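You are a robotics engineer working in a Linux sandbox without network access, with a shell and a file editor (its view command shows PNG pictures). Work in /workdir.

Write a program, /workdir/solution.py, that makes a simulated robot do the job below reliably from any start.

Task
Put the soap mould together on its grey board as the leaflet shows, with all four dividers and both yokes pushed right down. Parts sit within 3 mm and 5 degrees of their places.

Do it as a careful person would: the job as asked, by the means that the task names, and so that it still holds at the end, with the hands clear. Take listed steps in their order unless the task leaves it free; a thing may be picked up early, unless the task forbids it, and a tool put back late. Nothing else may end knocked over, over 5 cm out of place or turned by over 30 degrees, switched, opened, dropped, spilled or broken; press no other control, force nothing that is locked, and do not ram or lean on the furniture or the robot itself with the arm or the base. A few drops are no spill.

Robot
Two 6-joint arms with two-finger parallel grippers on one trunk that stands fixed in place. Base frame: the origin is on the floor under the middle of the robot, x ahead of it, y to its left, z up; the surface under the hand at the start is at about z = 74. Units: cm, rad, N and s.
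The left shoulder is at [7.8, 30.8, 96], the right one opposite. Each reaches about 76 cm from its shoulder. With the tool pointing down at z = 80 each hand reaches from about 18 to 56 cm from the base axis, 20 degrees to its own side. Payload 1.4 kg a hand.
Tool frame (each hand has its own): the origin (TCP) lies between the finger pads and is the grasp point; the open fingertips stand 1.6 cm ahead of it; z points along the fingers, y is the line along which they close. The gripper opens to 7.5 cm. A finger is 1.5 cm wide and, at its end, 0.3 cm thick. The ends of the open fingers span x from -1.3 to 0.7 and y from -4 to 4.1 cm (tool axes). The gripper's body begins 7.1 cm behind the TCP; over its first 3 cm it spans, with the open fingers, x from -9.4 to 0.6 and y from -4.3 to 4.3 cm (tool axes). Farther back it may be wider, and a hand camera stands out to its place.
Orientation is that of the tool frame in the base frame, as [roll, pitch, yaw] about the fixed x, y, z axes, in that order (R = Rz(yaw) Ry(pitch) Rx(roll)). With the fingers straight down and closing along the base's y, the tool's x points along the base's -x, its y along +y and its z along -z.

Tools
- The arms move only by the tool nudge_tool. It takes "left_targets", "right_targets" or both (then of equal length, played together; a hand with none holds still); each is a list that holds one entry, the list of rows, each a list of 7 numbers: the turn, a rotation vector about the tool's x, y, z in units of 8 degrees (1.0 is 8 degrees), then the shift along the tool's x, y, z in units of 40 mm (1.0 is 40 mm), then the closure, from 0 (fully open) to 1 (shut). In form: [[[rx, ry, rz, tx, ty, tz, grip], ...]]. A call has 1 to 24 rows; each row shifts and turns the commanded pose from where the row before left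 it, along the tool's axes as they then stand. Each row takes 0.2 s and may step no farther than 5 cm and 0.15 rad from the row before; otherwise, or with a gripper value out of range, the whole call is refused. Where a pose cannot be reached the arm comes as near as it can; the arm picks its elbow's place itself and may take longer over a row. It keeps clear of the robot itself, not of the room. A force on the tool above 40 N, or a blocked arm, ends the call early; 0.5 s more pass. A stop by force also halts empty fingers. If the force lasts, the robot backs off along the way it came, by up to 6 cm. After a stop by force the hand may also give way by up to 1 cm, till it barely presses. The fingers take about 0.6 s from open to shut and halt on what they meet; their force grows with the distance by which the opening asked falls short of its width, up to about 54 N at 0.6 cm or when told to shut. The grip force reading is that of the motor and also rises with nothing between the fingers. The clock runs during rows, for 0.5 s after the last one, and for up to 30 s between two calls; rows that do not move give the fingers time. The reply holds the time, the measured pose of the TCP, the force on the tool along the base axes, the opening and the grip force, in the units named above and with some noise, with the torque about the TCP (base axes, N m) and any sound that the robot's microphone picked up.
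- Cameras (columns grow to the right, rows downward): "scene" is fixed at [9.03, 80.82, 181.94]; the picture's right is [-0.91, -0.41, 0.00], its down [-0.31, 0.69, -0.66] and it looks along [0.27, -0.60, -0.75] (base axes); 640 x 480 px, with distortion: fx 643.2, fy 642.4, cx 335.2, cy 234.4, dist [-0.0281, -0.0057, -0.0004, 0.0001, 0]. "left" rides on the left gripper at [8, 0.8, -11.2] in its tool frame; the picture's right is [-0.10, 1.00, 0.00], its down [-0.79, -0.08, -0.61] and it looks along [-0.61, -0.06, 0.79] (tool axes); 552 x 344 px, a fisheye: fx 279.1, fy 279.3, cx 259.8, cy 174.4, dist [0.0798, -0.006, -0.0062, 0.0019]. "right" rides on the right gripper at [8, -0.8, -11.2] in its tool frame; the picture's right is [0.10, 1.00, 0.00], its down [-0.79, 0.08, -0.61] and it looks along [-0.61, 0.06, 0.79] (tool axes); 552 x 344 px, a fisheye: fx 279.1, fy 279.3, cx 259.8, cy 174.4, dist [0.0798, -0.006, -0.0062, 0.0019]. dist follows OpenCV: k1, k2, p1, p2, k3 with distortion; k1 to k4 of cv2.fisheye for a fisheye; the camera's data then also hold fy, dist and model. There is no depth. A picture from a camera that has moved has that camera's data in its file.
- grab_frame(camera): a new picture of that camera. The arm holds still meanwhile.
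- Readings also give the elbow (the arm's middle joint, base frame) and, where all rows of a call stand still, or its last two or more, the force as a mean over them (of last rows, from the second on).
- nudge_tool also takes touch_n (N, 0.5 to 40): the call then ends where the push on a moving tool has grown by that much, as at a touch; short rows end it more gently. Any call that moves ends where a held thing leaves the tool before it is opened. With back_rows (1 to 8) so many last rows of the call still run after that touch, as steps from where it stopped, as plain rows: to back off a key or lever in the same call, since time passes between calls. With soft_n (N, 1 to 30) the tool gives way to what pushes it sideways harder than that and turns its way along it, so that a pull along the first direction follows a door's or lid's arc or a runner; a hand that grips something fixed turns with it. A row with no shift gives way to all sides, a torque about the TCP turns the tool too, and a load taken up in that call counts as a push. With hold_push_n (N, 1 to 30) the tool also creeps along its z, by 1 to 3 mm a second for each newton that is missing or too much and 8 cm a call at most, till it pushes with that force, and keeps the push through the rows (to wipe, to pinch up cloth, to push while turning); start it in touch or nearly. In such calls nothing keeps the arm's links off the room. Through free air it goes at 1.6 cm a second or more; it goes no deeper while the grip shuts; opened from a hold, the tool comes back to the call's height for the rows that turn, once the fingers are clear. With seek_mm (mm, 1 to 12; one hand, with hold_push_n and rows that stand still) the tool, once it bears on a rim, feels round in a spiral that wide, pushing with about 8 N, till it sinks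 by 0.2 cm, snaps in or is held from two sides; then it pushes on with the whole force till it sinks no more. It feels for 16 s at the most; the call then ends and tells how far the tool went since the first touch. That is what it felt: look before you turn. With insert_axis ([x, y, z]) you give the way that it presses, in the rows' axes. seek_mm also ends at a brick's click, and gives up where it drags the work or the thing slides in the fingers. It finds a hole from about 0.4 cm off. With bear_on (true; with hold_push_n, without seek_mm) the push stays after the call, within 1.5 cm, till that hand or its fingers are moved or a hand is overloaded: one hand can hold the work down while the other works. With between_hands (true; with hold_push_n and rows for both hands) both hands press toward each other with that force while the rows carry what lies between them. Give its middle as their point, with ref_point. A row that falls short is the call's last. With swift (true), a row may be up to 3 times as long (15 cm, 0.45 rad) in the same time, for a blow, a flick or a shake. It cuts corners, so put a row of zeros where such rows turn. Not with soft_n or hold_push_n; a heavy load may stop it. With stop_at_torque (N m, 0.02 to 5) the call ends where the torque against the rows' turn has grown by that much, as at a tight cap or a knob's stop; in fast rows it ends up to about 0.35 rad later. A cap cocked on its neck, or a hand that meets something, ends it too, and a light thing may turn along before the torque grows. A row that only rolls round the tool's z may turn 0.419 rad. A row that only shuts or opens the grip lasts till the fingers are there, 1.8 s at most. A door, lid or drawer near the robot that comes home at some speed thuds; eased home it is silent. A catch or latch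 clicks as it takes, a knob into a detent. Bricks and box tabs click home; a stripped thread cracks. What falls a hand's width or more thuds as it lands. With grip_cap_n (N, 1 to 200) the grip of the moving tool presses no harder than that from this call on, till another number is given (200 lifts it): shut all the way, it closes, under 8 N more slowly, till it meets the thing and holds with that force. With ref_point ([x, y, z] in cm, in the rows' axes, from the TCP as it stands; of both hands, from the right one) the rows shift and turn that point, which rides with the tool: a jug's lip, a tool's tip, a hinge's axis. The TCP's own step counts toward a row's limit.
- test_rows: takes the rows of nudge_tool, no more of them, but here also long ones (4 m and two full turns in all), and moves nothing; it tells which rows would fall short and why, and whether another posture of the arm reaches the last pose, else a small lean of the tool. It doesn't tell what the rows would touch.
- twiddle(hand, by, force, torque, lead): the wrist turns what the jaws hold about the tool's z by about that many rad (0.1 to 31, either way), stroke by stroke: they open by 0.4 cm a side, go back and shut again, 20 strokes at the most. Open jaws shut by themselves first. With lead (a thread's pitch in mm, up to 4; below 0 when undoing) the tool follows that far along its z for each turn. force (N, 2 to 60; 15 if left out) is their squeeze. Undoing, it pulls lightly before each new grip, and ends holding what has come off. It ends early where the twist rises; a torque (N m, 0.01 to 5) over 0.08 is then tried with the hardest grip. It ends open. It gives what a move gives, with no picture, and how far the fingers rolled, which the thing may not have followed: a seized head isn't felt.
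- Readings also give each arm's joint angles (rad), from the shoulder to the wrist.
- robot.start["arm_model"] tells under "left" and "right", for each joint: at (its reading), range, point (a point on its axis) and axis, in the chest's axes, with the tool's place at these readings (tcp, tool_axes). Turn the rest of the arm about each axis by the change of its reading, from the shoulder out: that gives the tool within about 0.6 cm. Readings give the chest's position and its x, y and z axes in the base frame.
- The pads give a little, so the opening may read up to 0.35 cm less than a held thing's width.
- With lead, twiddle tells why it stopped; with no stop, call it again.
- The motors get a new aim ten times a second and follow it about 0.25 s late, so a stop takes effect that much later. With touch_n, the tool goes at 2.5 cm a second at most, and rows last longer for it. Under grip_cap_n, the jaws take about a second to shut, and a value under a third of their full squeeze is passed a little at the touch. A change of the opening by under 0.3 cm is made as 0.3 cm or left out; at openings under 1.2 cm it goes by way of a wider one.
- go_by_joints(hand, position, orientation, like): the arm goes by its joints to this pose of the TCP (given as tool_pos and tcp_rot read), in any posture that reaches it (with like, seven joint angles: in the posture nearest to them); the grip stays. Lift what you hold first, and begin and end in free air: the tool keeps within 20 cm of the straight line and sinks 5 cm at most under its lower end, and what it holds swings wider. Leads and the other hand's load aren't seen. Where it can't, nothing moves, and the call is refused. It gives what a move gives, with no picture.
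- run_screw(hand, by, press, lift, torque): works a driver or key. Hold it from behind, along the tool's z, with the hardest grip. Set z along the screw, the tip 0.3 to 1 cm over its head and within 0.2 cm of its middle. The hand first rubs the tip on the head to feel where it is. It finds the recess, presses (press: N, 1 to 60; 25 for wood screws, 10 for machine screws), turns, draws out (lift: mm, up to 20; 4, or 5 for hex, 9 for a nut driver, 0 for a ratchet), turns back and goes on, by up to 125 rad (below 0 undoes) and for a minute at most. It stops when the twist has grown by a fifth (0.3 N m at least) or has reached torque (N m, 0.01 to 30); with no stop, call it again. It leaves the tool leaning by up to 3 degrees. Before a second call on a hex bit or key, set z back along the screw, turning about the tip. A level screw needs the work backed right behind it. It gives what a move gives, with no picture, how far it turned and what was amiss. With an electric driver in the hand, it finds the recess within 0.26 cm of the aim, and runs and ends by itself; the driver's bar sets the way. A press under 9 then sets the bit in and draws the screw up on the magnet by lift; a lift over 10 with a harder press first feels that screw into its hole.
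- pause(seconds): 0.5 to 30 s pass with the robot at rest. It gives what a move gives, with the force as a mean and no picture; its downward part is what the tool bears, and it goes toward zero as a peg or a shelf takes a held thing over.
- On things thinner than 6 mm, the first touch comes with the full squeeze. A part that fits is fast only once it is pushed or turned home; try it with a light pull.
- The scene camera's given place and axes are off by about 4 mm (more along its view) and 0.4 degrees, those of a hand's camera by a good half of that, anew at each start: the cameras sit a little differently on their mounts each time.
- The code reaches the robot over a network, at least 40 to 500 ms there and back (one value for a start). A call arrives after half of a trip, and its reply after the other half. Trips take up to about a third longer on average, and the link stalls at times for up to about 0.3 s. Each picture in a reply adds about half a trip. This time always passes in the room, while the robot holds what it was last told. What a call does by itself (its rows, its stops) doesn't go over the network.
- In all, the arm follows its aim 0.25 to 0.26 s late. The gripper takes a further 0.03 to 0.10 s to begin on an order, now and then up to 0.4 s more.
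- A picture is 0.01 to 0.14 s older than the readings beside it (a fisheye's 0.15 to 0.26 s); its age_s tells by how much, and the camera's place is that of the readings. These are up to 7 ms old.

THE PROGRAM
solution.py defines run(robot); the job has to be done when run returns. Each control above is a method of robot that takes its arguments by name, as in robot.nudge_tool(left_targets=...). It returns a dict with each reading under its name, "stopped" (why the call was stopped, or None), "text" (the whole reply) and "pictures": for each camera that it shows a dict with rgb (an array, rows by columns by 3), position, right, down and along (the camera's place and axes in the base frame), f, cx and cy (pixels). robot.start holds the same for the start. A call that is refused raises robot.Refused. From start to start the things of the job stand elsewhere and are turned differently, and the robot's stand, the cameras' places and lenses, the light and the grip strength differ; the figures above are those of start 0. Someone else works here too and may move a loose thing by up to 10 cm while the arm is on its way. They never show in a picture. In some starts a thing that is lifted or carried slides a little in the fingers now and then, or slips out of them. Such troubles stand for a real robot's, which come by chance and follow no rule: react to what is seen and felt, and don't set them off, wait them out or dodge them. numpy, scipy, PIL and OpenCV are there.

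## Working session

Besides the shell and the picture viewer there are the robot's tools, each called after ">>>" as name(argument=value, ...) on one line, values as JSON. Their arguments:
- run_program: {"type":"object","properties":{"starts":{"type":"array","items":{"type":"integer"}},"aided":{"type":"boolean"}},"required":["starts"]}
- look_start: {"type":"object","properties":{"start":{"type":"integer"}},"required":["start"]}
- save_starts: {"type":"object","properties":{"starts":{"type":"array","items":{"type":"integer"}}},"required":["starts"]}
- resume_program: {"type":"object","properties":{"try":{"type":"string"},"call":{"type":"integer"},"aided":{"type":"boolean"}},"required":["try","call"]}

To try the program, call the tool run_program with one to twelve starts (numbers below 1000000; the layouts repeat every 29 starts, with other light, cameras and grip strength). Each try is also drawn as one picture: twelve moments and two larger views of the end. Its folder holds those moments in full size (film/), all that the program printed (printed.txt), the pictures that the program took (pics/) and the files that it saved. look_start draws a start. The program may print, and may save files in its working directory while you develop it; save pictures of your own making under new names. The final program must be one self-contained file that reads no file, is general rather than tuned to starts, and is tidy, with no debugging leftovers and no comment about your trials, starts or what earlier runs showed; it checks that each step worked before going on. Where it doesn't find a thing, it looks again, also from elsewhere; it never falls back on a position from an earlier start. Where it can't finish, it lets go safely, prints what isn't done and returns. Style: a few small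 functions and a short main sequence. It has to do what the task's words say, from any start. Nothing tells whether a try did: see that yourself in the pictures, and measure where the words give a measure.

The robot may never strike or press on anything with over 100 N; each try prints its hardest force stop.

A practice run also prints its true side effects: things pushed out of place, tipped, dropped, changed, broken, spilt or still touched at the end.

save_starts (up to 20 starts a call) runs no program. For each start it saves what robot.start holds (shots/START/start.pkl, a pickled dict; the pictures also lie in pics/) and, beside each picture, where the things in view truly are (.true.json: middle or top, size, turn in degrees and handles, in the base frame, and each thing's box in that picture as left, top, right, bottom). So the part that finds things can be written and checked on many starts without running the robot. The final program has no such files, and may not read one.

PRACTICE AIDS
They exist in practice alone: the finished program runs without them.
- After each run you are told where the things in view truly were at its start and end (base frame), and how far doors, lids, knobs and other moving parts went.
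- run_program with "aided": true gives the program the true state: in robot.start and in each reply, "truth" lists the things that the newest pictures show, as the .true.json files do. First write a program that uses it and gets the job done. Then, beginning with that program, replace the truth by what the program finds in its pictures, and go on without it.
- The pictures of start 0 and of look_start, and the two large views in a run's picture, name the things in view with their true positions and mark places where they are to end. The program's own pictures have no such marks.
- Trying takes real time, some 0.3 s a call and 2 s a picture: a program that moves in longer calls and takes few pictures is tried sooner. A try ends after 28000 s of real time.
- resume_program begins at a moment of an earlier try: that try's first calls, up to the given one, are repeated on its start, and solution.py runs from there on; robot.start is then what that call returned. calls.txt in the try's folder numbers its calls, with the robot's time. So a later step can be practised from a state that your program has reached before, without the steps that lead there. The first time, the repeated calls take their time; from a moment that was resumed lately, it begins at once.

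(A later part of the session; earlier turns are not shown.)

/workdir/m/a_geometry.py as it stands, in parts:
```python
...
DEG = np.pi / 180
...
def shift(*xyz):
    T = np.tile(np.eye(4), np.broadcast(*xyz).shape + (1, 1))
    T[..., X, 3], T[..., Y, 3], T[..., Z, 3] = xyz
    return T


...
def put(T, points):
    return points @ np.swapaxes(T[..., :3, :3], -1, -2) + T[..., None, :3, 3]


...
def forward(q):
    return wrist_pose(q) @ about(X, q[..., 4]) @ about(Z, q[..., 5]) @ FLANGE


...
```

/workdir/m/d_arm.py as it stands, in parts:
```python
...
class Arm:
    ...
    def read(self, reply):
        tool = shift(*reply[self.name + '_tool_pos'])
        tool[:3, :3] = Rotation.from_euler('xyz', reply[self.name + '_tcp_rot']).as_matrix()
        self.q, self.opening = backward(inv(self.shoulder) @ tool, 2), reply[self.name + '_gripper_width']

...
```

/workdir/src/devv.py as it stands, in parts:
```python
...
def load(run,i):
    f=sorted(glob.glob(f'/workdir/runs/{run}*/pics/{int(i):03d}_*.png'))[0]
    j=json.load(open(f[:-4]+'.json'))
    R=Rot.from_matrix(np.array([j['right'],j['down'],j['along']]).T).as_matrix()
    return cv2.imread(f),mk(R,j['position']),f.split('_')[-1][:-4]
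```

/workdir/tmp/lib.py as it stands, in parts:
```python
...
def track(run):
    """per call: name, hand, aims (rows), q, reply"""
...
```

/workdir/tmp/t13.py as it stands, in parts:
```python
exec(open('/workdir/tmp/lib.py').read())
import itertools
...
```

View /workdir/runs/016_start14/film.png

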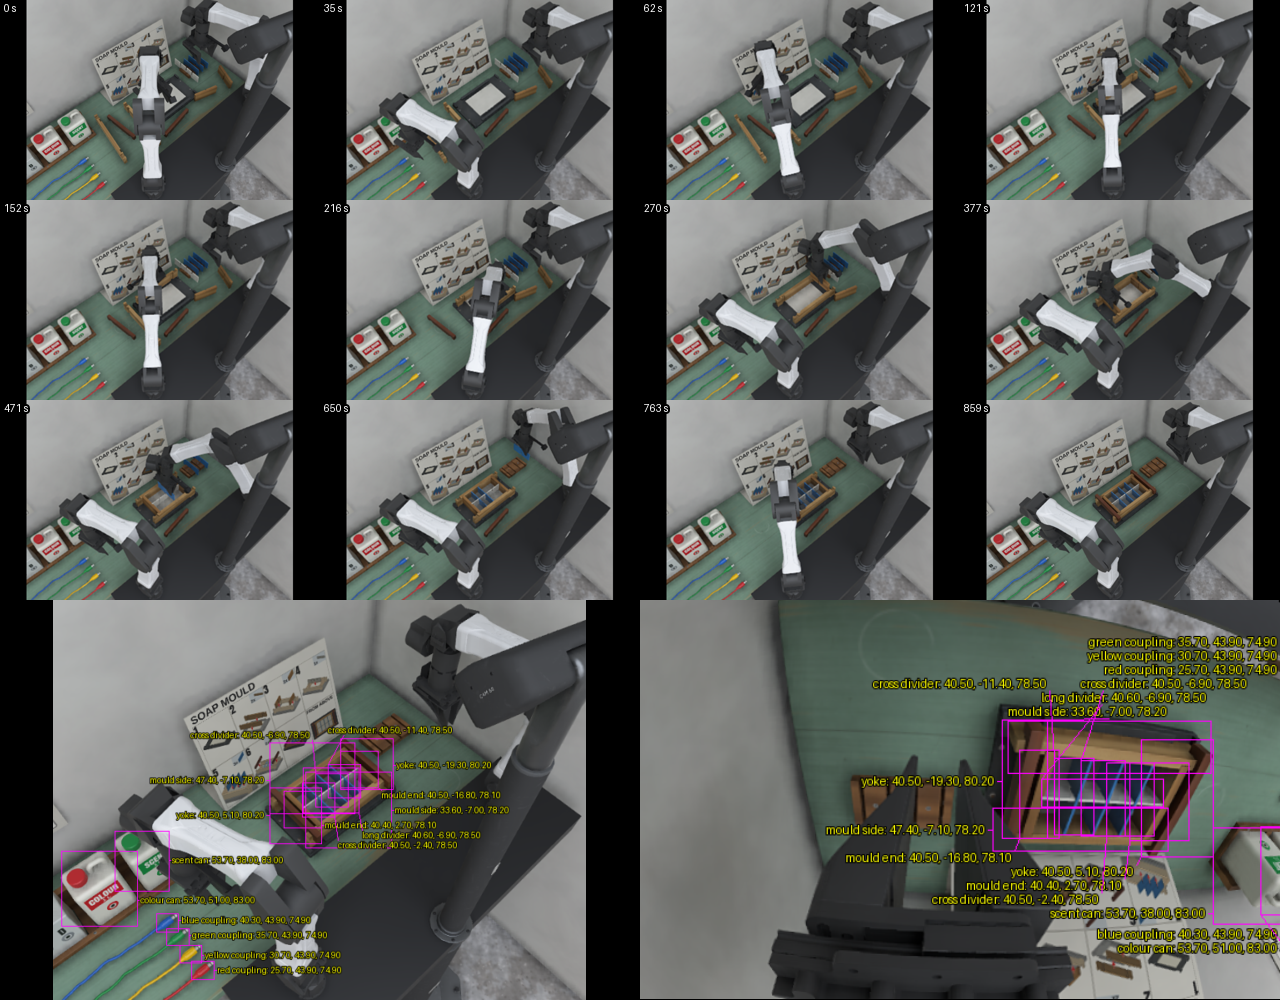

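```bash
cd /workdir; grep -v "miss\|LEFT" runs/016_start14/notes.txt | cut -c1-150
```

```text
[40] MOVE side L9.0/10 c1
[43]   seen 169.0 0.95 [ 0.03  0.02 -0.01 -0.01  0.   -0.07]
[44]   down [ 0.08  0.08  0.16  0.22  0.11 -0.06]
[48]   load 97.0 0.95 open 1.55 [ 0.11 -0.02 -0.03 -0.04 -0.13  0.07]
[52]   load 96.0 0.89 open 1.55 [ 0.11 -0.04 -0.11 -0.05 -0.13  0.1 ]
[59]   load 67.0 0.85 open 1.55 [ 0.12 -0.05 -0.13 -0.05 -0.39  0.09]
[59]     SEEN [ 0.37  1.37  0.97 10.48 10.23]
[66]   load 67.0 0.87 open 1.55 [ 0.12 -0.05 -0.13 -0.06 -0.47  0.09]
[66]     SEEN [ 1.07  0.33  1.12 12.37 13.89]
[73]   load 62.0 0.85 open 1.55 [ 0.11 -0.05 -0.11 -0.06 -0.5   0.08]
[73]     SEEN [-0.51 -0.37 -1.16 17.39 15.96]
[80]   load 63.0 0.86 open 1.55 [ 0.11 -0.05 -0.15 -0.06 -0.59  0.08]
[80]     SEEN [-2.54 -2.05 -2.58 25.38 22.52]
[81]   dip 1.15 [ 1.69 -2.08 -0.93  2.32  2.55]
[83]   load 66.0 0.85 open 1.55 [ 0.11 -0.05 -0.16 -0.06 -0.75  0.08]
[83]   DIP 1.15 [ 0.79 -1.27 -0.71  3.07  2.37] 0 0
[84]   down [-0.33  0.05  0.05  1.94  1.28]
[86]   load 51.0 0.86 open 1.55 [ 0.11 -0.05 -0.15 -0.06 -0.82  0.07]
[86]   DOWN [-0.06 -0.33 -0.07  2.18  1.33]
[90] MOVE side L9.0/0 c0
[93]   seen 146.0 0.95 [ 0.01  0.01 -0.   -0.01  0.    0.01]
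[94]   down [-0.02 -0.15 -0.24  0.34 -0.2   0.46]
[98]   load 71.0 0.86 open 1.55 [ 0.09 -0.04 -0.05 -0.19 -0.23 -0.19]
[101]   load 49.0 0.67 open 1.55 [ 0.09 -0.03 -0.07 -0.25 -0.18 -0.23]
[108]   load 64.0 0.77 open 1.55 [ 0.11 -0.03 -0.17 -0.35 -0.05 -0.2 ]
[108]     SEEN [-0.38 -0.72  0.02 17.33 15.83]
[114]   load 52.0 0.81 open 1.55 [ 0.1  -0.03 -0.16 -0.39 -0.02 -0.19]
[114]     SEEN [ 0.47  0.14 -0.2  16.41 16.07]
[115]   dip 1.15 [ 0.91  0.69  1.27  8.63 10.18]
[117]   load 56.0 0.82 open 1.55 [ 0.1  -0.03 -0.13 -0.42 -0.21 -0.17]
[117]   DIP 1.15 [ 0.88  0.97  1.28  8.31 10.72] 0 0
[125]   load 59.0 0.81 open 1.55 [ 0.1  -0.04 -0.12 -0.45 -0.22 -0.15]
[125]     SEEN [-0.23 -0.22 -0.05 13.64 13.31]
[126]   dip 1.15 [-0.3   0.94  1.12  4.76  4.94]
[128]   load 55.0 0.85 open 1.55 [ 0.1  -0.04 -0.1  -0.48 -0.21 -0.13]
[128]   DIP 1.15 [-0.13  0.71  1.    4.74  4.84] 0 0
[129]   down [0.69 0.45 0.76 0.96 1.37]
[131]   load 60.0 0.85 open 1.55 [ 0.1  -0.04 -0.12 -0.49 -0.36 -0.11]
[131]   DOWN [0.9  0.59 0.55 1.05 2.09]
[135] MOVE end R4.5/0 c1
[139]   seen 135.0 0.94 [ 0.02 -0.01 -0.    0.   -0.    0.16]
[140]   down [ 0.28 -0.02  0.17 -0.11  0.43  0.11]
[144]   load 66.0 0.32 open 1.31 [-0.02  0.03 -0.01 -0.09 -0.1   0.21]
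[147]   load 65.0 0.69 open 1.31 [ 0.02  0.05 -0.09  0.14 -0.19  0.27]
[151]   load 64.0 0.75 open 1.31 [ 0.06  0.05 -0.16  0.21 -0.33  0.28]
[151]     SEEN [-0.81  0.99  1.14 58.66 58.72]
[158]   load 55.0 0.73 open 1.31 [ 0.07  0.05 -0.21  0.24 -0.43  0.28]
[158]     SEEN [ 0.22 -0.39  0.29 59.17 59.47]
[159]   dip 5.5 [-0.23  0.27 -0.89 48.12 48.05]
[161]   load 56.0 0.61 open 1.31 [ 0.09  0.05 -0.24  0.28 -0.35  0.28]
[161]   DIP 5.5 [-0.86  0.32 -0.68 48.5  48.28] 0 0
[162]   half [-0.63 -1.   -0.56 11.72 11.73]
[163]   down [-0.66 -0.05 -0.27  3.09  3.23]
[165]   load 23.0 0.61 open 1.31 [ 0.1   0.05 -0.26  0.31 -0.3   0.28]
[165]   DOWN [-0.69 -0.19 -0.64  3.48  3.59]
[169] MOVE end R4.5/5 c0
[172]   seen 135.0 0.91 [ 0.04  0.05 -0.   -0.01  0.   -0.14]
[173]   down [ 0.08  0.13  0.15 -0.2   0.29 -0.08]
[177]   load 82.0 0.84 open 1.31 [-0.02  0.04 -0.07  0.22 -0.04  0.18]
[180]   load 34.0 0.82 open 1.31 [ 0.01  0.04 -0.13  0.28 -0.35  0.16]
[187]   load 28.0 0.93 open 1.31 [ 0.03  0.04 -0.18  0.33 -0.45  0.11]
[187]     SEEN [ 0.96  0.38  0.54 57.23 57.25]
[194]   load 52.0 0.92 open 1.31 [ 0.04  0.04 -0.21  0.38 -0.56  0.04]
[194]     SEEN [ 0.37 -1.16 -0.67 59.65 59.41]
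[201]   load 28.0 0.93 open 1.31 [ 0.03  0.04 -0.2   0.38 -0.71  0.02]
[201]     SEEN [ 1.42  0.85  1.02 52.83 53.11]
[204]   load 32.0 0.97 open 1.31 [ 0.04  0.04 -0.19  0.39 -0.54  0.01]
[204]     SEEN [-0.02  0.05 -0.05 60.1  60.47]
[205]   dip 5.5 [ 0.8   0.09  0.47 48.48 48.57]
[207]   load 23.0 1.0 open 1.31 [ 0.02  0.05 -0.18  0.39 -0.68  0.01]
[207]   DIP 5.5 [ 0.06  0.84  0.9  48.38 48.09] 0 0
[208]   half [-0.18 -0.02 -0.17 15.66 15.39]
[209]   down [0.44 0.01 0.11 3.73 3.2 ]
[211]   load 12.0 0.75 open 1.31 [ 0.02  0.05 -0.17  0.39 -0.69  0.01]
[211]   DOWN [-0.23  0.22  0.29  3.89  3.47]
[215] MOVE long divider R5.6/0 c0
[218]   seen 76.0 1.0 [ 0.01  0.02  0.    0.09 -0.01  0.02]
[219]   down [-0.02  0.14 -0.14 -0.19 -0.23 -0.12]
[223]   load 73.0 1.0 open 0.32 [-0.03  0.03 -0.04  0.43 -0.06  0.16]
[226]   load 73.0 0.79 open 0.32 [-0.03  0.04 -0.01  0.45  0.12  0.1 ]
[233]   load 67.0 0.82 open 0.32 [-0.05  0.04  0.02  0.47  0.17  0.07]
[233]     SEEN [ 0.67 -0.02  0.2  49.71 49.53]
[234]   dip 4.7 [-1.18 -0.6  -1.12 39.03 38.88]
[236]   load 63.0 0.68 open 0.32 [-0.06  0.04  0.04  0.49  0.15  0.07]
[236]   DIP 4.7 [-0.68 -0.31 -0.95 38.51 38.3 ] 0 0
[237]   half [ 0.49  0.49  0.97 12.75 12.73]
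[238]   down [-0.48 -0.12 -0.78 -0.54  0.05]
[240]   load 39.0 1.0 open 0.32 [-0.07  0.04  0.06  0.49  0.09  0.06]
[240]   DOWN [-0.31 -0.39 -0.91 -0.46 -0.33]
[244] MOVE cross divider R2.3/5 c0
[247]   seen 59.0 1.0 [ 0.01  0.01  0.   -0.23 -0.01  0.21]
[248]   down [ 0.09  0.21 -0.07 -0.31  0.08 -0.1 ]
[252]   load 24.0 0.96 open 0.32 [-0.01  0.03 -0.03 -0.03 -0.16  0.14]
[255]   load 23.0 0.96 open 0.32 [-0.03  0.03 -0.03 -0.03 -0.18  0.12]
[261]   load 24.0 0.88 open 0.32 [-0.03  0.02 -0.02  0.01 -0.29  0.12]
[261]     SEEN [-0.09  0.37  0.81 49.76 49.61]
[265]   load 25.0 0.92 open 0.32 [-0.03  0.02 -0.02  0.01 -0.34  0.1 ]
[265]     SEEN [-0.8   0.01 -0.17 48.95 49.02]
[271]   load 23.0 0.91 open 0.32 [-0.03  0.02 -0.01  0.02 -0.44  0.09]
[271]     SEEN [-0.33  0.03  0.01 49.86 49.98]
[272]   dip 4.7 [ 0.39 -0.41 -0.56 39.8  39.8 ]
[274]   load 21.0 0.86 open 0.32 [-0.03  0.02 -0.01  0.03 -0.61  0.09]
[274]   DIP 4.7 [ 0.02 -0.02  0.03 39.69 40.05] 0 0
[281]   load 14.0 0.86 open 0.32 [-0.02  0.02 -0.02  0.01 -0.63  0.08]
[281]     SEEN [ 0.89 -0.21 -0.44 25.53 25.76]
[285]   load 15.0 0.8 open 0.32 [-0.02  0.02 -0.03  0.01 -0.69  0.08]
[285]     SEEN [ 0.74 -0.26 -0.54 26.35 26.37]
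[290]   load 15.0 0.8 open 0.32 [-0.01  0.02 -0.04  0.01 -0.75  0.08]
[290]     SEEN [-0.13 -0.58 -1.11 26.45 26.31]
[293]   load 18.0 0.78 open 0.32 [-0.01  0.02 -0.04  0.   -0.82  0.08]
[293]     SEEN [ 0.66 -0.18 -0.49 26.11 26.23]
[294]   dip 2.25 [ 0.37 -0.96 -0.68 15.66 15.65]
[296]   load 10.0 0.7 open 0.32 [-0.01  0.02 -0.04  0.   -0.83  0.08]
[296]   DIP 2.25 [-0.02 -0.93 -0.46 15.05 15.13] 0 0
[297]   half [ 0.24 -0.04 -0.14 11.79 11.64]
[298]   down [1.52 1.11 1.07 0.62 1.76]
[300]   load 0.0 0.0 open 0.32 [-0.01  0.02 -0.04 -0.   -0.83  0.08]
[300]   DOWN [1.55 1.43 1.48 0.91 2.03]
[304] MOVE cross divider R2.3/5 c1
[307]   seen 57.0 1.0 [ 0.03  0.   -0.   -0.11 -0.01  0.02]
[308]   down [ 0.17  0.08  0.01  0.07  0.17 -0.09]
[312]   load 25.0 0.96 open 0.32 [ 0.01  0.03 -0.03 -0.01 -0.09  0.13]
[315]   load 22.0 0.95 open 0.32 [-0.    0.02 -0.02  0.04 -0.27  0.11]
[322]   load 23.0 0.91 open 0.32 [ 0.    0.02 -0.01  0.06 -0.28  0.1 ]
[322]     SEEN [ 0.45  0.71  0.89 51.2  51.18]
[329]   load 25.0 0.92 open 0.32 [ 0.    0.02 -0.01  0.05 -0.29  0.1 ]
[329]     SEEN [ 0.13  0.12  0.5  51.25 51.44]
[334]   load 25.0 0.92 open 0.32 [ 0.02  0.02 -0.01  0.05 -0.27  0.1 ]
[334]     SEEN [-1.04  0.33  0.58 50.64 50.42]
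[341]   load 24.0 0.88 open 0.32 [ 0.02  0.02 -0.02  0.04 -0.4   0.09]
[341]     SEEN [-0.33  0.42  0.19 50.24 50.35]
[342]   dip 4.7 [ 0.3  -0.56 -0.3  40.38 40.46]
[344]   load 19.0 0.95 open 0.32 [ 0.03  0.01 -0.03  0.04 -0.41  0.1 ]
[344]   DIP 4.7 [-0.25  0.1   0.68 40.53 40.63] 0 0
[351]   load 16.0 0.94 open 0.32 [ 0.04  0.01 -0.03  0.03 -0.52  0.09]
[351]     SEEN [ 0.4   0.43  0.47 26.59 26.9 ]
[354]   load 16.0 0.94 open 0.32 [ 0.06  0.01 -0.04  0.03 -0.57  0.09]
[354]     SEEN [-0.53 -0.15 -0.16 27.4  27.49]
[355]   dip 2.25 [ 0.43 -0.17 -0.15 15.63 15.71]
[357]   load 12.0 0.75 open 0.32 [ 0.06  0.01 -0.05  0.02 -0.65  0.09]
[357]   DIP 2.25 [-0.21 -0.18 -0.21 15.19 15.19] 0 0
[358]   half [ 0.19  0.26  0.36 12.14 12.37]
[359]   down [0.93 1.01 1.12 1.68 1.79]
[361]   load 0.0 0.0 open 0.32 [ 0.06  0.01 -0.05  0.02 -0.64  0.09]
[361]   DOWN [1.32 0.98 0.96 1.66 1.99]
[365] MOVE cross divider R2.3/5 c0
[368]   seen 58.0 1.0 [ 0.08 -0.04 -0.   -0.78 -0.01  0.3 ]
[369]   down [-0.11  0.09 -0.08 -0.17 -0.07 -0.18]
[373]   load 33.0 0.94 open 0.32 [ 0.    0.02 -0.05  0.24 -0.05  0.19]
[376]   load 30.0 0.83 open 0.32 [-0.02  0.02 -0.04  0.17 -0.23  0.17]
[381]   load 32.0 0.78 open 0.32 [-0.02  0.01 -0.03  0.12 -0.28  0.16]
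[381]     SEEN [-0.28 -0.13  0.29 50.77 51.15]
[382]   dip 4.7 [-0.39 -0.81 -1.61 38.33 37.78]
[384]   load 21.0 0.86 open 0.32 [-0.02  0.01 -0.03  0.1  -0.29  0.16]
[384]   DIP 4.7 [-0.71 -0.05 -0.32 37.66 37.14] 0 0
[387]   load 20.0 0.95 open 0.32 [-0.02  0.01 -0.03  0.09 -0.39  0.15]
[387]     SEEN [-0.29 -0.2   0.09 27.26 27.07]
[388]   dip 2.25 [ 0.34  0.49 -0.02 16.56 16.5 ]
[390]   load 19.0 0.89 open 0.32 [-0.02  0.01 -0.04  0.08 -0.49  0.13]
[390]   DIP 2.25 [ 0.39  0.51  0.09 16.38 16.5 ] 0 0
[391]   half [ 0.3   0.75  0.93 12.5  12.6 ]
[392]   down [1.37 0.32 0.03 0.74 0.85]
[394]   load 6.0 0.5 open 0.32 [-0.03  0.01 -0.04  0.07 -0.49  0.13]
[394]   DOWN [1.36 0.67 0.68 0.81 1.06]
[398] MOVE yoke L5.6/0 c1
[402]   seen 159.0 0.99 [ 0.04  0.02  0.    0.01  0.   -0.04]
[405]   seen 176.0 0.97 [ 0.01  0.07 -0.    0.    0.   -0.  ]
[406]   down [-0.16 -0.18 -0.04  0.33 -0.64  0.09]
[410]   load 42.0 0.93 open 1.51 [ 0.06 -0.03 -0.11 -0.06  0.5  -0.11]
[413]   load 37.0 0.78 open 1.51 [ 0.08 -0.03 -0.11 -0.08  0.26 -0.1 ]
[416]   load 41.0 0.9 open 1.51 [ 0.08 -0.03 -0.12 -0.09  0.26 -0.09]
[416]     SEEN [ 0.3   0.86  0.71 24.87 24.99]
[423]   load 43.0 0.84 open 1.51 [ 0.08 -0.03 -0.1  -0.1   0.2  -0.09]
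[423]     SEEN [-0.77  0.8   0.74 23.38 23.04]
[426]   load 42.0 0.71 open 1.51 [ 0.08 -0.03 -0.08 -0.11  0.24 -0.08]
[426]     SEEN [-0.5  -0.6  -0.96 26.66 26.2 ]
[429]   load 43.0 0.86 open 1.51 [ 0.08 -0.03 -0.06 -0.13  0.11 -0.09]
[429]     SEEN [-0.64 -0.03  0.41 24.28 24.94]
[430]   dip 2.2 [ 0.82  0.15  0.09 16.49 16.35]
[432]   load 43.0 0.74 open 1.51 [ 0.08 -0.03 -0.04 -0.14  0.11 -0.09]
[432]   DIP 2.2 [ 0.06 -0.38 -1.17 16.19 16.09] 0 0
[439]   load 42.0 0.79 open 1.51 [ 0.07 -0.03 -0.01 -0.15  0.26 -0.09]
[439]     SEEN [ 0.87 -0.43 -0.5  17.05 16.59]
[446]   load 43.0 0.77 open 1.51 [ 0.07 -0.03  0.   -0.15  0.27 -0.09]
[446]     SEEN [ 0.76 -0.45 -0.65 16.23 16.79]
[449]   load 42.0 0.79 open 1.51 [ 0.07 -0.03  0.01 -0.16  0.3  -0.09]
[449]     SEEN [-0.38 -0.44 -0.63 14.81 14.16]
[455]   load 42.0 0.76 open 1.51 [ 0.06 -0.03  0.01 -0.18  0.32 -0.09]
[455]     SEEN [-0.08 -0.35 -0.2  15.96 15.82]
[456]   dip 1.2 [ 0.56 -0.04 -0.28  5.3   5.69]
[458]   load 41.0 0.76 open 1.51 [ 0.07 -0.03 -0.   -0.19  0.35 -0.08]
[458]   DIP 1.2 [ 0.43 -0.15 -0.15  5.66  5.64] 0 0
[459]   down [ 0.07 -0.18 -0.7   0.5  -0.1 ]
[461]   load 36.0 0.81 open 1.51 [ 0.07 -0.03 -0.01 -0.2   0.3  -0.08]
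[461]   DOWN [ 0.18  0.01 -0.66  0.59  0.19]
[465] MOVE yoke R5.6/0 c1
[469]   seen 95.0 0.97 [-0.    0.05 -0.   -0.01  0.    0.04]
[470]   down [ 0.08 -0.05  0.02 -0.11  0.24  0.27]
[474]   load 61.0 1.0 open 1.51 [ 0.1  -0.01 -0.16  0.07  1.09 -0.21]
[477]   load 58.0 0.83 open 1.51 [ 0.13  0.   -0.19  0.08  0.88 -0.28]
[482]   load 56.0 0.79 open 1.51 [ 0.15  0.   -0.21  0.09  0.69 -0.32]
[482]     SEEN [ 0.78  0.48  0.13 25.14 24.71]
[486]   load 56.0 0.75 open 1.51 [ 0.15  0.   -0.23  0.11  0.55 -0.33]
[486]     SEEN [-0.67  0.17 -0.02 27.19 26.67]
[487]   dip 2.2 [ 0.27 -0.87 -0.69 15.42 14.9 ]
[489]   load 57.0 0.7 open 1.51 [ 0.15  0.01 -0.23  0.12  0.52 -0.34]
[489]   DIP 2.2 [ 0.    0.31  0.18 14.31 13.95] 0 0
[493]   load 55.0 0.78 open 1.51 [ 0.15  0.01 -0.24  0.13  0.51 -0.36]
[493]     SEEN [-0.31 -0.19 -0.14 15.45 15.15]
[494]   dip 1.2 [ 0.39 -0.51 -0.1   4.91  4.41]
[496]   load 50.0 0.72 open 1.51 [ 0.15  0.01 -0.24  0.13  0.5  -0.36]
[496]   DIP 1.2 [ 0.13 -0.03  0.12  4.84  4.52] 0 0
[497]   down [-0.39  0.71  0.3   1.95  1.63]
[499]   load 50.0 0.66 open 1.51 [ 0.15  0.01 -0.27  0.15  0.52 -0.36]
[499]   DOWN [-0.16 -0.11 -0.15  2.41  2.06]
```

```bash
cd /workdir; for s in 11 8; do echo == $s; grep "MOVE\|STOPPED\|DIP" runs/016_start$s/notes.txt | cut -c1-330; tail -22 runs/016_start$s/notes.txt | grep -v "^ *[~^]" | cut -c1-150 | head -14; done; cat runs/016_start8/printed.txt | tail -5
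```

```text
== 11
[40] MOVE side R9.0/15 c2
[69]   DIP 1.15 [-0.27  0.01  0.09  6.19  5.22] 0 0
[76] MOVE side L9.0/-5 c0
[109]   DIP 1.15 [0.72 0.39 0.67 8.05 8.83] 0 0
[122]   DIP 1.15 [0.6  0.46 0.69 8.49 8.72] 0 0
[131]   DIP 1.15 [ 1.55  0.33  0.93 10.92 11.26] 0 0
[141]   DIP 1.15 [ 1.5   0.65  1.02  9.81 10.66] 0 0.05
[171]   DIP 1.15 [ 1.11  0.4   0.14  8.63 10.37] 0 -0.05
[178]   DIP 1.15 [1.3  0.53 0.03 8.21 9.26] 0.08 0
[195]   DIP 1.15 [-0.19  0.52  0.14  5.52  5.87] -0.08 0
[202] MOVE end R6.0/-10 c1
[240]   DIP 5.5 [-0.75  0.5   0.4  47.35 46.64] 0 0
[248] MOVE end R4.5/5 c1
[275]   DIP 5.5 [ 0.3   0.31  0.26 55.04 56.02] 0 0
[295]   DIP 5.5 [ 1.72 -0.44 -0.93 53.77 57.25] 0 0
[311]   DIP 5.5 [-0.43 -0.13 -0.77 48.41 48.93] 0 0
[319] MOVE long divider R5.6/0 c0
[337]   DIP 4.7 [ 0.09  0.7   0.87 39.72 40.15] 0 0
[345] MOVE cross divider R2.3/5 c1
[366]   DIP 4.7 [ 0.88  0.11  0.02 41.12 41.62] 0 0
[374]   DIP 2.25 [ 0.59  0.54  0.52 15.47 15.79] 0 0
[382] MOVE cross divider R2.3/5 c1
[406]   DIP 4.7 [ 0.16  0.81  0.55 39.76 39.51] 0 0
[430]   DIP 2.25 [-0.19 -0.48 -0.49 15.42 15.33] 0 0
[438] MOVE cross divider R2.3/5 c1
[458]   DIP 4.7 [ 0.26  0.51  0.6  39.78 39.87] 0 0
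[465]   DIP 2.25 [ 0.47  0.46  0.4  16.49 16.91] 0 0
[473] MOVE yoke L5.6/-5 c4
[512]   DIP 2.2 [-0.57  0.67  0.75 15.18 14.5 ] 0 0
[518]   DIP 1.2 [-0.11  0.17  0.22  7.12  6.17] 0 0
[525] MOVE yoke R5.6/-5 t10 c4
[527] STOPPED stopped in row 15 (right hand): the arm was blocked (arm near the robot's body); the commanded pose is now the measured one t: 783.3 left_tool_pos: [25.21, 35.14, 101.16] left_tcp_rot: [-3.14, 0.009, -2.882] left_ft_force: [0.2, -0.1, 0.2] left_torque: [0.02, 0.01, 0.0] left_gripper_width: 1.94 left_grip_force: 0.1
  File "solution.py", line 1236, in run
    _run(_log)
  File "solution.py", line 1186, in run
    pick(world, move)
  File "solution.py", line 1044, in pick
    call_up(world, arm, arm.joints(shift(0, 0, HOVER) @ grip))
  File "solution.py", line 841, in call_up
    travel(world, arm, goal)
  File "solution.py", line 816, in travel
    arm.follow(path, 2.5 if arm.load else 4)
  File "solution.py", line 478, in follow
    self.play(np.array(aims[1:]), **options)
  File "solution.py", line 459, in play
    raise Trouble(f'the {self.name} arm was stopped')
== 8
[40] MOVE side L6.0/10 c2
[82]   DIP 1.15 [-1.4  -2.31 -0.88 13.45 10.41] 0 0
[90]   DIP 1.15 [-0.42 -0.25  0.02  2.47  1.42] 0 0
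[97] MOVE side L9.0/0 c0
[123]   DIP 1.15 [ 0.45  0.6   0.09 11.78 12.61] 0 0
[134]   DIP 1.15 [ 1.15  0.35 -0.07 12.05 12.92] 0 0
[143]   DIP 1.15 [ 1.05  0.35  1.3  12.1  12.92] 0 0
[169]   DIP 1.15 [ 0.51  0.64  1.61  8.76 11.24] 0 0.05
[181]   DIP 1.15 [-0.39  0.7   1.69  4.35  3.53] 0 -0.05
[188] MOVE end R4.5/0 c0
[225]   DIP 5.5 [ 0.   -0.18 -0.04 46.78 47.43] 0 0
[233] MOVE end R3.0/15 c2
[265]   DIP 5.5 [ 0.18  0.72  0.54 43.55 43.75] 0 0
[273] MOVE long divider R5.6/5 c1
[296]   DIP 4.7 [ 0.58 -0.24 -0.07 39.85 39.85] 0 0
[304] MOVE cross divider R2.3/5 c1
[324]   DIP 4.7 [ 1.59  0.59  0.99 42.68 42.85] 0 0
[331]   DIP 4.7 [-0.33 -0.03  0.22 47.55 46.44] 0 0
[339]   DIP 4.7 [ 0.94  1.04  1.03 43.08 43.53] 0 0
[346]   DIP 4.7 [ 0.73  0.72  0.75 41.6  42.5 ] 0 0.05
[356]   DIP 2.25 [ 0.3   0.38  0.37 17.63 18.56] 0 0
[365]   DIP 2.25 [-0.43 -0.2  -0.02 17.77 18.17] 0 0
[373] MOVE cross divider R2.3/10 c1
[403]   DIP 4.7 [ 0.51  0.59  1.02 41.53 42.22] 0 0
[412]   DIP 2.25 [ 0.48  0.17  0.12 18.05 18.68] 0 0
[428]   DIP 2.25 [ 0.85  0.1   0.07 18.36 18.63] 0 0
[437]   DIP 2.25 [ 1.25  1.03  0.46 20.36 21.19] 0 0
[448]   DIP 2.25 [ 0.49  0.44  0.41 19.17 19.79] 0 0.05
[464]   DIP 2.25 [ 1.56  0.18 -0.02 18.31 19.39] 0 -0.05
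[482]   DIP 2.25 [ 1.14  0.36 -0.03 16.42 17.14] 0.08 0
[490] MOVE cross divider R2.3/5 c1
[518]   DIP 4.7 [-0.03  0.27 -0.38 45.95 45.28] 0 0
[540]   DIP 4.7 [-0.01 -0.04  0.08 46.47 46.65] 0 0
[548]   DIP 4.7 [-0.46 -0.06 -0.2  46.54 46.82] 0 0
[574]   DIP 4.7 [ 0.34  1.11  1.14 40.62 41.1 ] 0 0.05
[583]   DIP 2.25 [ 0.69  0.44  0.53 17.65 17.72] 0 0
[591] MOVE yoke L5.6/0 c1
[626]   DIP 2.2 [-0.25  0.07 -0.39 16.26 16.  ] 0 0
[636]   DIP 1.2 [ 0.32 -0.07 -0.11  7.8   7.99] 0 0
[659]   DIP 1.2 [ 0.48 -0.17 -0.04  9.77 10.07] 0 0
[667]   DIP 1.2 [ 0.06  0.36 -0.08  7.97  8.75] 0 0
[681]   DIP 1.2 [-0.82  0.54  0.75  6.5   5.53] 0 0.05
[688] MOVE yoke R5.6/0 c3
[698] STOPPED stopped in row 8 (right hand): the held thing left the tool; the commanded pose is now the measured one t: 990.6 left_tool_pos: [25.14, 35.2, 100.9] left_tcp_rot: [3.14, 0.007, -2.885] left_ft_force: [0.1, 0.1, -0.4] left_torque: [-0.03, -0.02, 0.01] left_gripper_width: 1.94 left_grip_force: 0.0 left_joint angles: 
[697]   load 41.0 0.61 open 1.5 [ 0.13  0.02 -0.05  0.04  1.35  0.15]
[698] STOPPED stopped in row 8 (right hand): the held thing left the tool; the commanded pose is now the measured one t: 990.6 left_tool_pos: [25.14, 
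[699] Traceback (most recent call last):
  File "solution.py", line 1236, in run
    _run(_log)
  File "solution.py", line 1187, in run
    (shelve if move.seat is None else insert)(world, move)
  File "solution.py", line 1156, in insert
    travel(world, arm, arm.joints(shift(0, 0, ledges[0] + 1.5) @ move.goal @ inv(part.own_pose())))
  File "solution.py", line 816, in travel
    arm.follow(path, 2.5 if arm.load else 4)
  File "solution.py", line 478, in follow
    self.play(np.array(aims[1:]), **options)
  File "solution.py", line 459, in play
  File "solution.py", line 459, in play
    raise Trouble(f'the {self.name} arm was stopped')
<run_path>.Trouble: the right arm was stopped

calls 699 pictures 159 cpu 64
```

View /workdir/runs/016_start8/film.png

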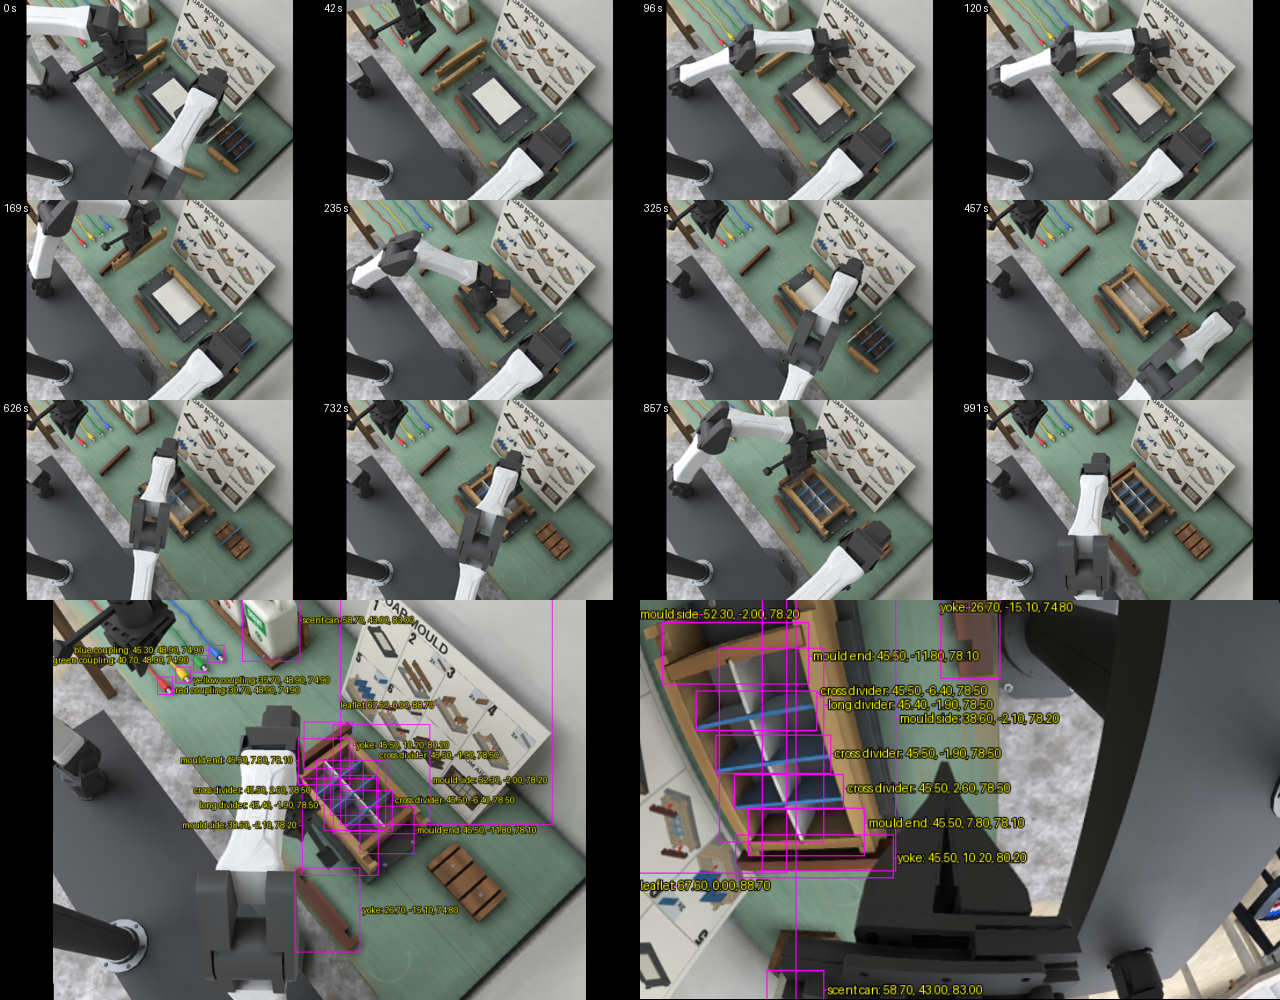

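```bash
cd /workdir; cat > tmp/t15.py <<'E'
exec(open('/workdir/tmp/lib.py').read())
for run,n in (('016_start11',3),('016_start8',4)):
    T=track(run)
    for i,name,h,aims,q,r in T[-n:]:
        print(run,i,name,h,len(aims),'q',q/DEG,'aim end',aims[-1]/DEG,r[h+'_tool_pos'],r[h+'_tcp_rot'],r[h+'_ft_force'],r[h+'_gripper_width'],r[h+'_grip_force'],r[h+'_elbow'])
        if r['stopped']:
            for k,a in enumerate(aims): print('   ',k,a/DEG,(shift(6,-30,96)@forward(a))[:3,3], put(shift(6,-30,96)@forward(a),np.array([[8.3,0,-11.6]])))
            print(r['text'][-500:])
E
python3 tmp/t15.py; ls runs/016_start11 runs/016_start11/film; python3 -c "
import pickle
T=pickle.load(open('/workdir/tmp/truth.pkl','rb'))
for t in T[0][:12]: print(t)"
```

```text
016_start11 526 nudge_tool left 12 q [ 15.1   -6.43 103.32  82.71  -0.21  -0.22] aim end [ 15.04  -7.58 103.52  83.8   -0.71  -0.13] [25.17, 35.12, 101.17] [-3.138, 0.007, -2.882] [3.2, -0.5, 1.8] 1.94 0.1 [5.12, 29.68, 122.19]
016_start11 527 nudge_tool right 16 q [ 51.57  19.88 116.94  47.22  11.4   13.07] aim end [ 56.03  21.38 119.69  43.1   12.73  14.75] [20.44, -8.08, 83.51] [2.932, -0.024, -2.018] [0.1, 0.6, -1.5] 3.92 0.1 [12.78, -21.41, 120.79]
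    0 [ -0.53  -5.87 100.67  84.5    0.63   0.74] [ 26.11 -30.06 102.11] [[ 17.67 -30.22 113.61]]
    1 [-0.23 -4.39 99.79 83.58  0.32  0.57] [ 26.96 -30.04 101.89] [[ 18.46 -30.15 113.34]]
    2 [-0.22 -1.7  99.42 81.27  0.32  0.56] [ 28.33 -30.04 100.94] [[ 19.82 -30.15 112.39]]
    3 [ 0.23 -1.7  99.42 81.27  0.58  0.81] [ 28.33 -29.8  100.94] [[ 19.82 -30.07 112.39]]
    4 [ 5.75  0.14 99.34 79.93  1.82  2.26] [ 28.92 -27.34 100.21] [[ 20.62 -28.87 111.71]]
    5 [11.28  1.98 99.27 78.58  3.04  3.7 ] [ 29.21 -24.76  99.46] [[ 21.28 -27.51 110.99]]
    6 [16.82  3.81 99.2  77.24  4.27  5.13] [ 29.19 -22.1   98.68] [[ 21.79 -26.02 110.23]]
    7 [22.37  5.63 99.14 75.9   5.49  6.55] [ 28.85 -19.41  97.88] [[ 22.13 -24.4  109.43]]
    8 [27.93  7.44 99.07 74.55  6.71  7.97] [ 28.18 -16.73  97.06] [[ 22.27 -22.69 108.6 ]]
    9 [ 27.93   7.42 100.3   74.55   6.7    7.97] [ 27.7  -16.98  96.64] [[ 22.01 -22.83 108.35]]
    10 [ 32.6    9.75 103.54  69.31   7.71   9.11] [ 27.01 -14.73  94.09] [[ 22.08 -21.28 105.77]]
    11 [ 37.28  12.08 106.77  64.07   8.72  10.25] [ 25.9  -12.66  91.54] [[ 21.81 -19.81 103.19]]
    12 [ 41.96  14.41 110.    58.83   9.73  11.38] [ 24.41 -10.82  89.02] [[ 21.23 -18.49 100.62]]
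    13 [ 46.64  16.74 113.23  53.58  10.73  12.51] [22.6  -9.28 86.54] [[ 20.37 -17.35  98.08]]
    14 [ 51.33  19.06 116.46  48.34  11.73  13.63] [20.52 -8.07 84.12] [[ 19.29 -16.45  95.6 ]]
    15 [ 56.03  21.38 119.69  43.1   12.73  14.75] [18.23 -7.25 81.8 ] [[ 18.03 -15.81  93.2 ]]
, -1.5]
right_torque: [0.02, -0.01, 0.02]
right_gripper_width: 3.92
right_grip_force: 0.1
right_joint angles: [0.901, 0.347, 0.0, 2.04, 0.824, 1.372, -0.229]
right_elbow: [12.78, -21.41, 120.79]
right joints allow a turn about the tool's z of: [2.443, -1.92]
chest position: [-0.01, -0.01, 95.98]
chest axes: [[1.0, 0.0, 0.0], [0.0, 1.0, 0.0], [0.0, 0.0, 1.0]]
stops so far: 1
stopped in row 15 (right hand): the arm was blocked (arm near the robot's body); the commanded pose is now the measured one
016_start11 528 go_by_joints right 2 q [ 51.63  19.92 116.96  47.17  11.4   13.12] aim end [ 51.57  19.88 116.94  47.22  11.4   13.07] [20.42, -8.07, 83.48] [2.932, -0.024, -2.016] [-1.1, -0.6, -0.6] 3.92 0.1 [12.78, -21.41, 120.79]
016_start8 695 nudge_tool right 14 q [50.51 35.89 88.19 54.36  4.   33.19] aim end [50.91 34.67 86.56 55.78  3.92 32.82] [31.18, -1.39, 84.38] [3.098, 0.061, -1.681] [0.4, 0.3, -2.7] 1.5 52.9 [17.1, -16.52, 117.42]
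016_start8 696 pause right 14 q [50.52 35.94 88.1  54.4   4.01 33.3 ] aim end [50.91 34.67 86.56 55.78  3.92 32.82] [31.2, -1.37, 84.38] [3.098, 0.061, -1.679] [0.6, 0.1, -2.0] 1.5 53.3 [17.1, -16.52, 117.42]
016_start8 698 nudge_tool right 25 q [48.89 21.99 90.59 65.4   3.93 30.22] aim end [ 22.54  34.89  82.7   59.22   2.93 -18.62] [29.06, -5.2, 92.35] [3.1, 0.065, -1.761] [-0.1, 0.1, -0.1] 0.0 38.7 [13.8, -20.99, 120.5]
    0 [50.91 34.67 86.56 55.78  3.92 32.82] [31.33 -0.79 85.82] [[30.67 -9.98 96.71]]
    1 [50.93 34.95 87.68 55.89  3.9  32.82] [30.87 -1.35 85.24] [[ 30.39 -10.31  96.32]]
    2 [50.95 31.63 88.37 58.52  3.9  32.81] [30.27 -2.06 87.18] [[ 29.79 -11.02  98.27]]
    3 [50.97 28.32 89.05 61.15  3.9  32.79] [29.62 -2.85 89.06] [[ 29.14 -11.81 100.15]]
    4 [50.99 25.01 89.74 63.77  3.9  32.76] [28.9  -3.71 90.88] [[ 28.42 -12.67 101.96]]
    5 [51.02 21.69 90.43 66.39  3.9  32.74] [28.13 -4.63 92.62] [[ 27.65 -13.6  103.7 ]]
    6 [50.76 21.71 89.21 66.4   3.36 32.17] [28.69 -4.37 93.1 ] [[ 27.86 -13.44 104.08]]
    7 [49.16 21.29 89.05 66.91  3.34 29.25] [29.1  -5.07 93.43] [[ 27.59 -14.05 104.41]]
    8 [47.56 20.87 88.88 67.42  3.31 26.34] [29.5  -5.77 93.75] [[ 27.31 -14.6  104.74]]
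    9 [45.96 20.45 88.72 67.94  3.29 23.43] [29.87 -6.45 94.08] [[ 27.03 -15.09 105.07]]
    10 [44.36 20.03 88.56 68.45  3.26 20.52] [30.23 -7.14 94.41] [[ 26.75 -15.53 105.41]]
    11 [42.76 19.61 88.39 68.96  3.23 17.62] [30.57 -7.81 94.74] [[ 26.47 -15.91 105.74]]
    12 [41.16 19.19 88.23 69.47  3.21 14.71] [30.89 -8.48 95.06] [[ 26.2  -16.24 106.07]]
    13 [39.56 18.77 88.07 69.99  3.18 11.8 ] [31.21 -9.15 95.39] [[ 25.95 -16.52 106.41]]
    14 [37.96 18.35 87.9  70.5   3.16  8.89] [31.51 -9.8  95.71] [[ 25.72 -16.75 106.74]]
    15 [36.35 17.93 87.74 71.01  3.13  5.98] [ 31.79 -10.46  96.03] [[ 25.51 -16.94 107.07]]
    16 [34.75 17.51 87.57 71.53  3.1   3.08] [ 32.07 -11.1   96.36] [[ 25.32 -17.09 107.41]]
    17 [34.74 19.28 87.61 70.42  3.11  3.09] [ 32.44 -10.85  95.34] [[ 25.81 -16.76 106.5 ]]
    18 [32.99 21.51 86.9  68.83  3.09 -0.01] [ 33.68 -10.96  94.33] [[ 26.6 -16.3 105.5]]
    19 [31.25 23.74 86.19 67.24  3.06 -3.11] [ 34.91 -11.14  93.28] [[ 27.44 -15.88 104.46]]
    20 [29.51 25.97 85.48 65.64  3.03 -6.21] [ 36.15 -11.38  92.19] [[ 28.32 -15.49 103.38]]
    21 [27.76 28.2  84.78 64.04  3.01 -9.31] [ 37.37 -11.7   91.06] [[ 29.25 -15.14 102.28]]
    22 [ 26.02  30.43  84.08  62.44   2.98 -12.41] [ 38.58 -12.08  89.91] [[ 30.23 -14.85 101.14]]
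    23 [ 24.28  32.66  83.39  60.83   2.96 -15.52] [ 39.77 -12.53  88.72] [[ 31.24 -14.6   99.96]]
    24 [ 22.54  34.89  82.7   59.22   2.93 -18.62] [ 40.94 -13.06  87.5 ] [[ 32.3  -14.42  98.76]]
5, -1.761]
right_ft_force: [-0.1, 0.1, -0.1]
right_torque: [0.01, -0.04, -0.01]
right_gripper_width: 0.0
right_grip_force: 38.7
right_joint angles: [0.853, 0.384, 0.0, 1.58, 1.143, 1.503, -0.527]
right_elbow: [13.8, -20.99, 120.5]
right joints allow a turn about the tool's z of: [2.618, -1.571]
chest position: [-0.01, -0.01, 96.0]
chest axes: [[1.0, 0.0, 0.0], [0.0, 1.0, 0.0], [0.0, 0.0, 1.0]]
stopped in row 8 (right hand): the held thing left the tool; the commanded pose is now the measured one
016_start8 699 go_by_joints right 2 q [48.89 21.99 90.57 65.42  3.93 30.22] aim end [48.89 21.99 90.59 65.4   3.93 30.22] [29.06, -5.2, 92.36] [3.1, 0.065, -1.761] [0.0, -0.4, 0.2] 0.0 39.0 [13.8, -20.99, 120.5]
runs/016_start11:
calls.txt
film
film.png
log.pkl
notes.txt
pics
printed.txt
solution.py
states.pkl

runs/016_start11/film:
00_0s.png
01_32s.png
02_80s.png
03_107s.png
04_152s.png
05_190s.png
06_266s.png
07_329s.png
08_454s.png
09_565s.png
10_736s.png
11_784s.png
{'name': 'mould side', 'centre': [46.1, 12.3, 76.8], 'size': [28.0, 1.6, 5.5], 'yaw': 2.0, 'tilt': 0, 'foot_top_z': [74.0, 79.5], 'box': [409, 53, 520, 228]}
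{'name': 'mould end', 'centre': [45.9, -23.4, 76.7], 'size': [1.4, 13.1, 5.5], 'yaw': 84.0, 'tilt': 0, 'foot_top_z': [74.0, 79.5], 'box': [214, 83, 237, 189]}
{'name': 'yoke', 'centre': [44.7, 33.8, 75.5], 'size': [1.6, 18.4, 3.0], 'yaw': -57.0, 'tilt': 0, 'foot_top_z': [74.0, 77.0], 'box': [522, 107, 557, 192]}
{'name': 'mould side', 'centre': [63.6, 22.4, 76.8], 'size': [28.0, 1.6, 5.5], 'yaw': 8.0, 'tilt': 0, 'foot_top_z': [74.0, 79.5], 'box': [424, 165, 495, 273]}
{'name': 'mould end', 'centre': [43.5, -34.4, 76.7], 'size': [1.4, 13.1, 5.5], 'yaw': -176.0, 'tilt': 0, 'foot_top_z': [74.0, 79.5], 'box': [87, 104, 193, 140]}
{'name': 'yoke', 'centre': [36.7, -6.4, 75.5], 'size': [1.6, 18.4, 3.0], 'yaw': 19.0, 'tilt': 0, 'foot_top_z': [74.0, 77.0], 'box': [290, 46, 446, 113]}
{'name': 'long divider', 'centre': [57.0, -28.3, 76.9], 'size': [18.8, 0.4, 4.5], 'yaw': 0.0, 'tilt': 0, 'foot_top_z': [74.6, 79.1], 'box': [188, 139, 204, 241]}
{'name': 'cross divider', 'centre': [57.0, -32.1, 76.9], 'size': [0.4, 11.9, 4.5], 'yaw': -90.0, 'tilt': 0, 'foot_top_z': [74.6, 79.1]}
{'name': 'cross divider', 'centre': [57.0, -35.9, 76.9], 'size': [0.4, 11.9, 4.5], 'yaw': -90.0, 'tilt': 0, 'foot_top_z': [74.6, 79.1], 'box': [136, 155, 150, 180]}
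{'name': 'cross divider', 'centre': [57.0, -39.7, 76.9], 'size': [0.4, 11.9, 4.5], 'yaw': -90.0, 'tilt': 0, 'foot_top_z': [74.6, 79.1], 'box': [112, 154, 131, 196]}
{'name': 'red coupling', 'centre': [35.7, 43.9, 74.9], 'size': [1.8, 1.8, 5.3], 'yaw': 180.0, 'tilt': 90, 'foot_top_z': [73.8, 75.9], 'box': [578, 115, 593, 129]}
{'name': 'yellow coupling', 'centre': [40.7, 43.9, 74.9], 'size': [1.8, 1.8, 5.3], 'yaw': 180.0, 'tilt': 90, 'foot_top_z': [73.8, 75.9], 'box': [566, 136, 581, 148]}
```

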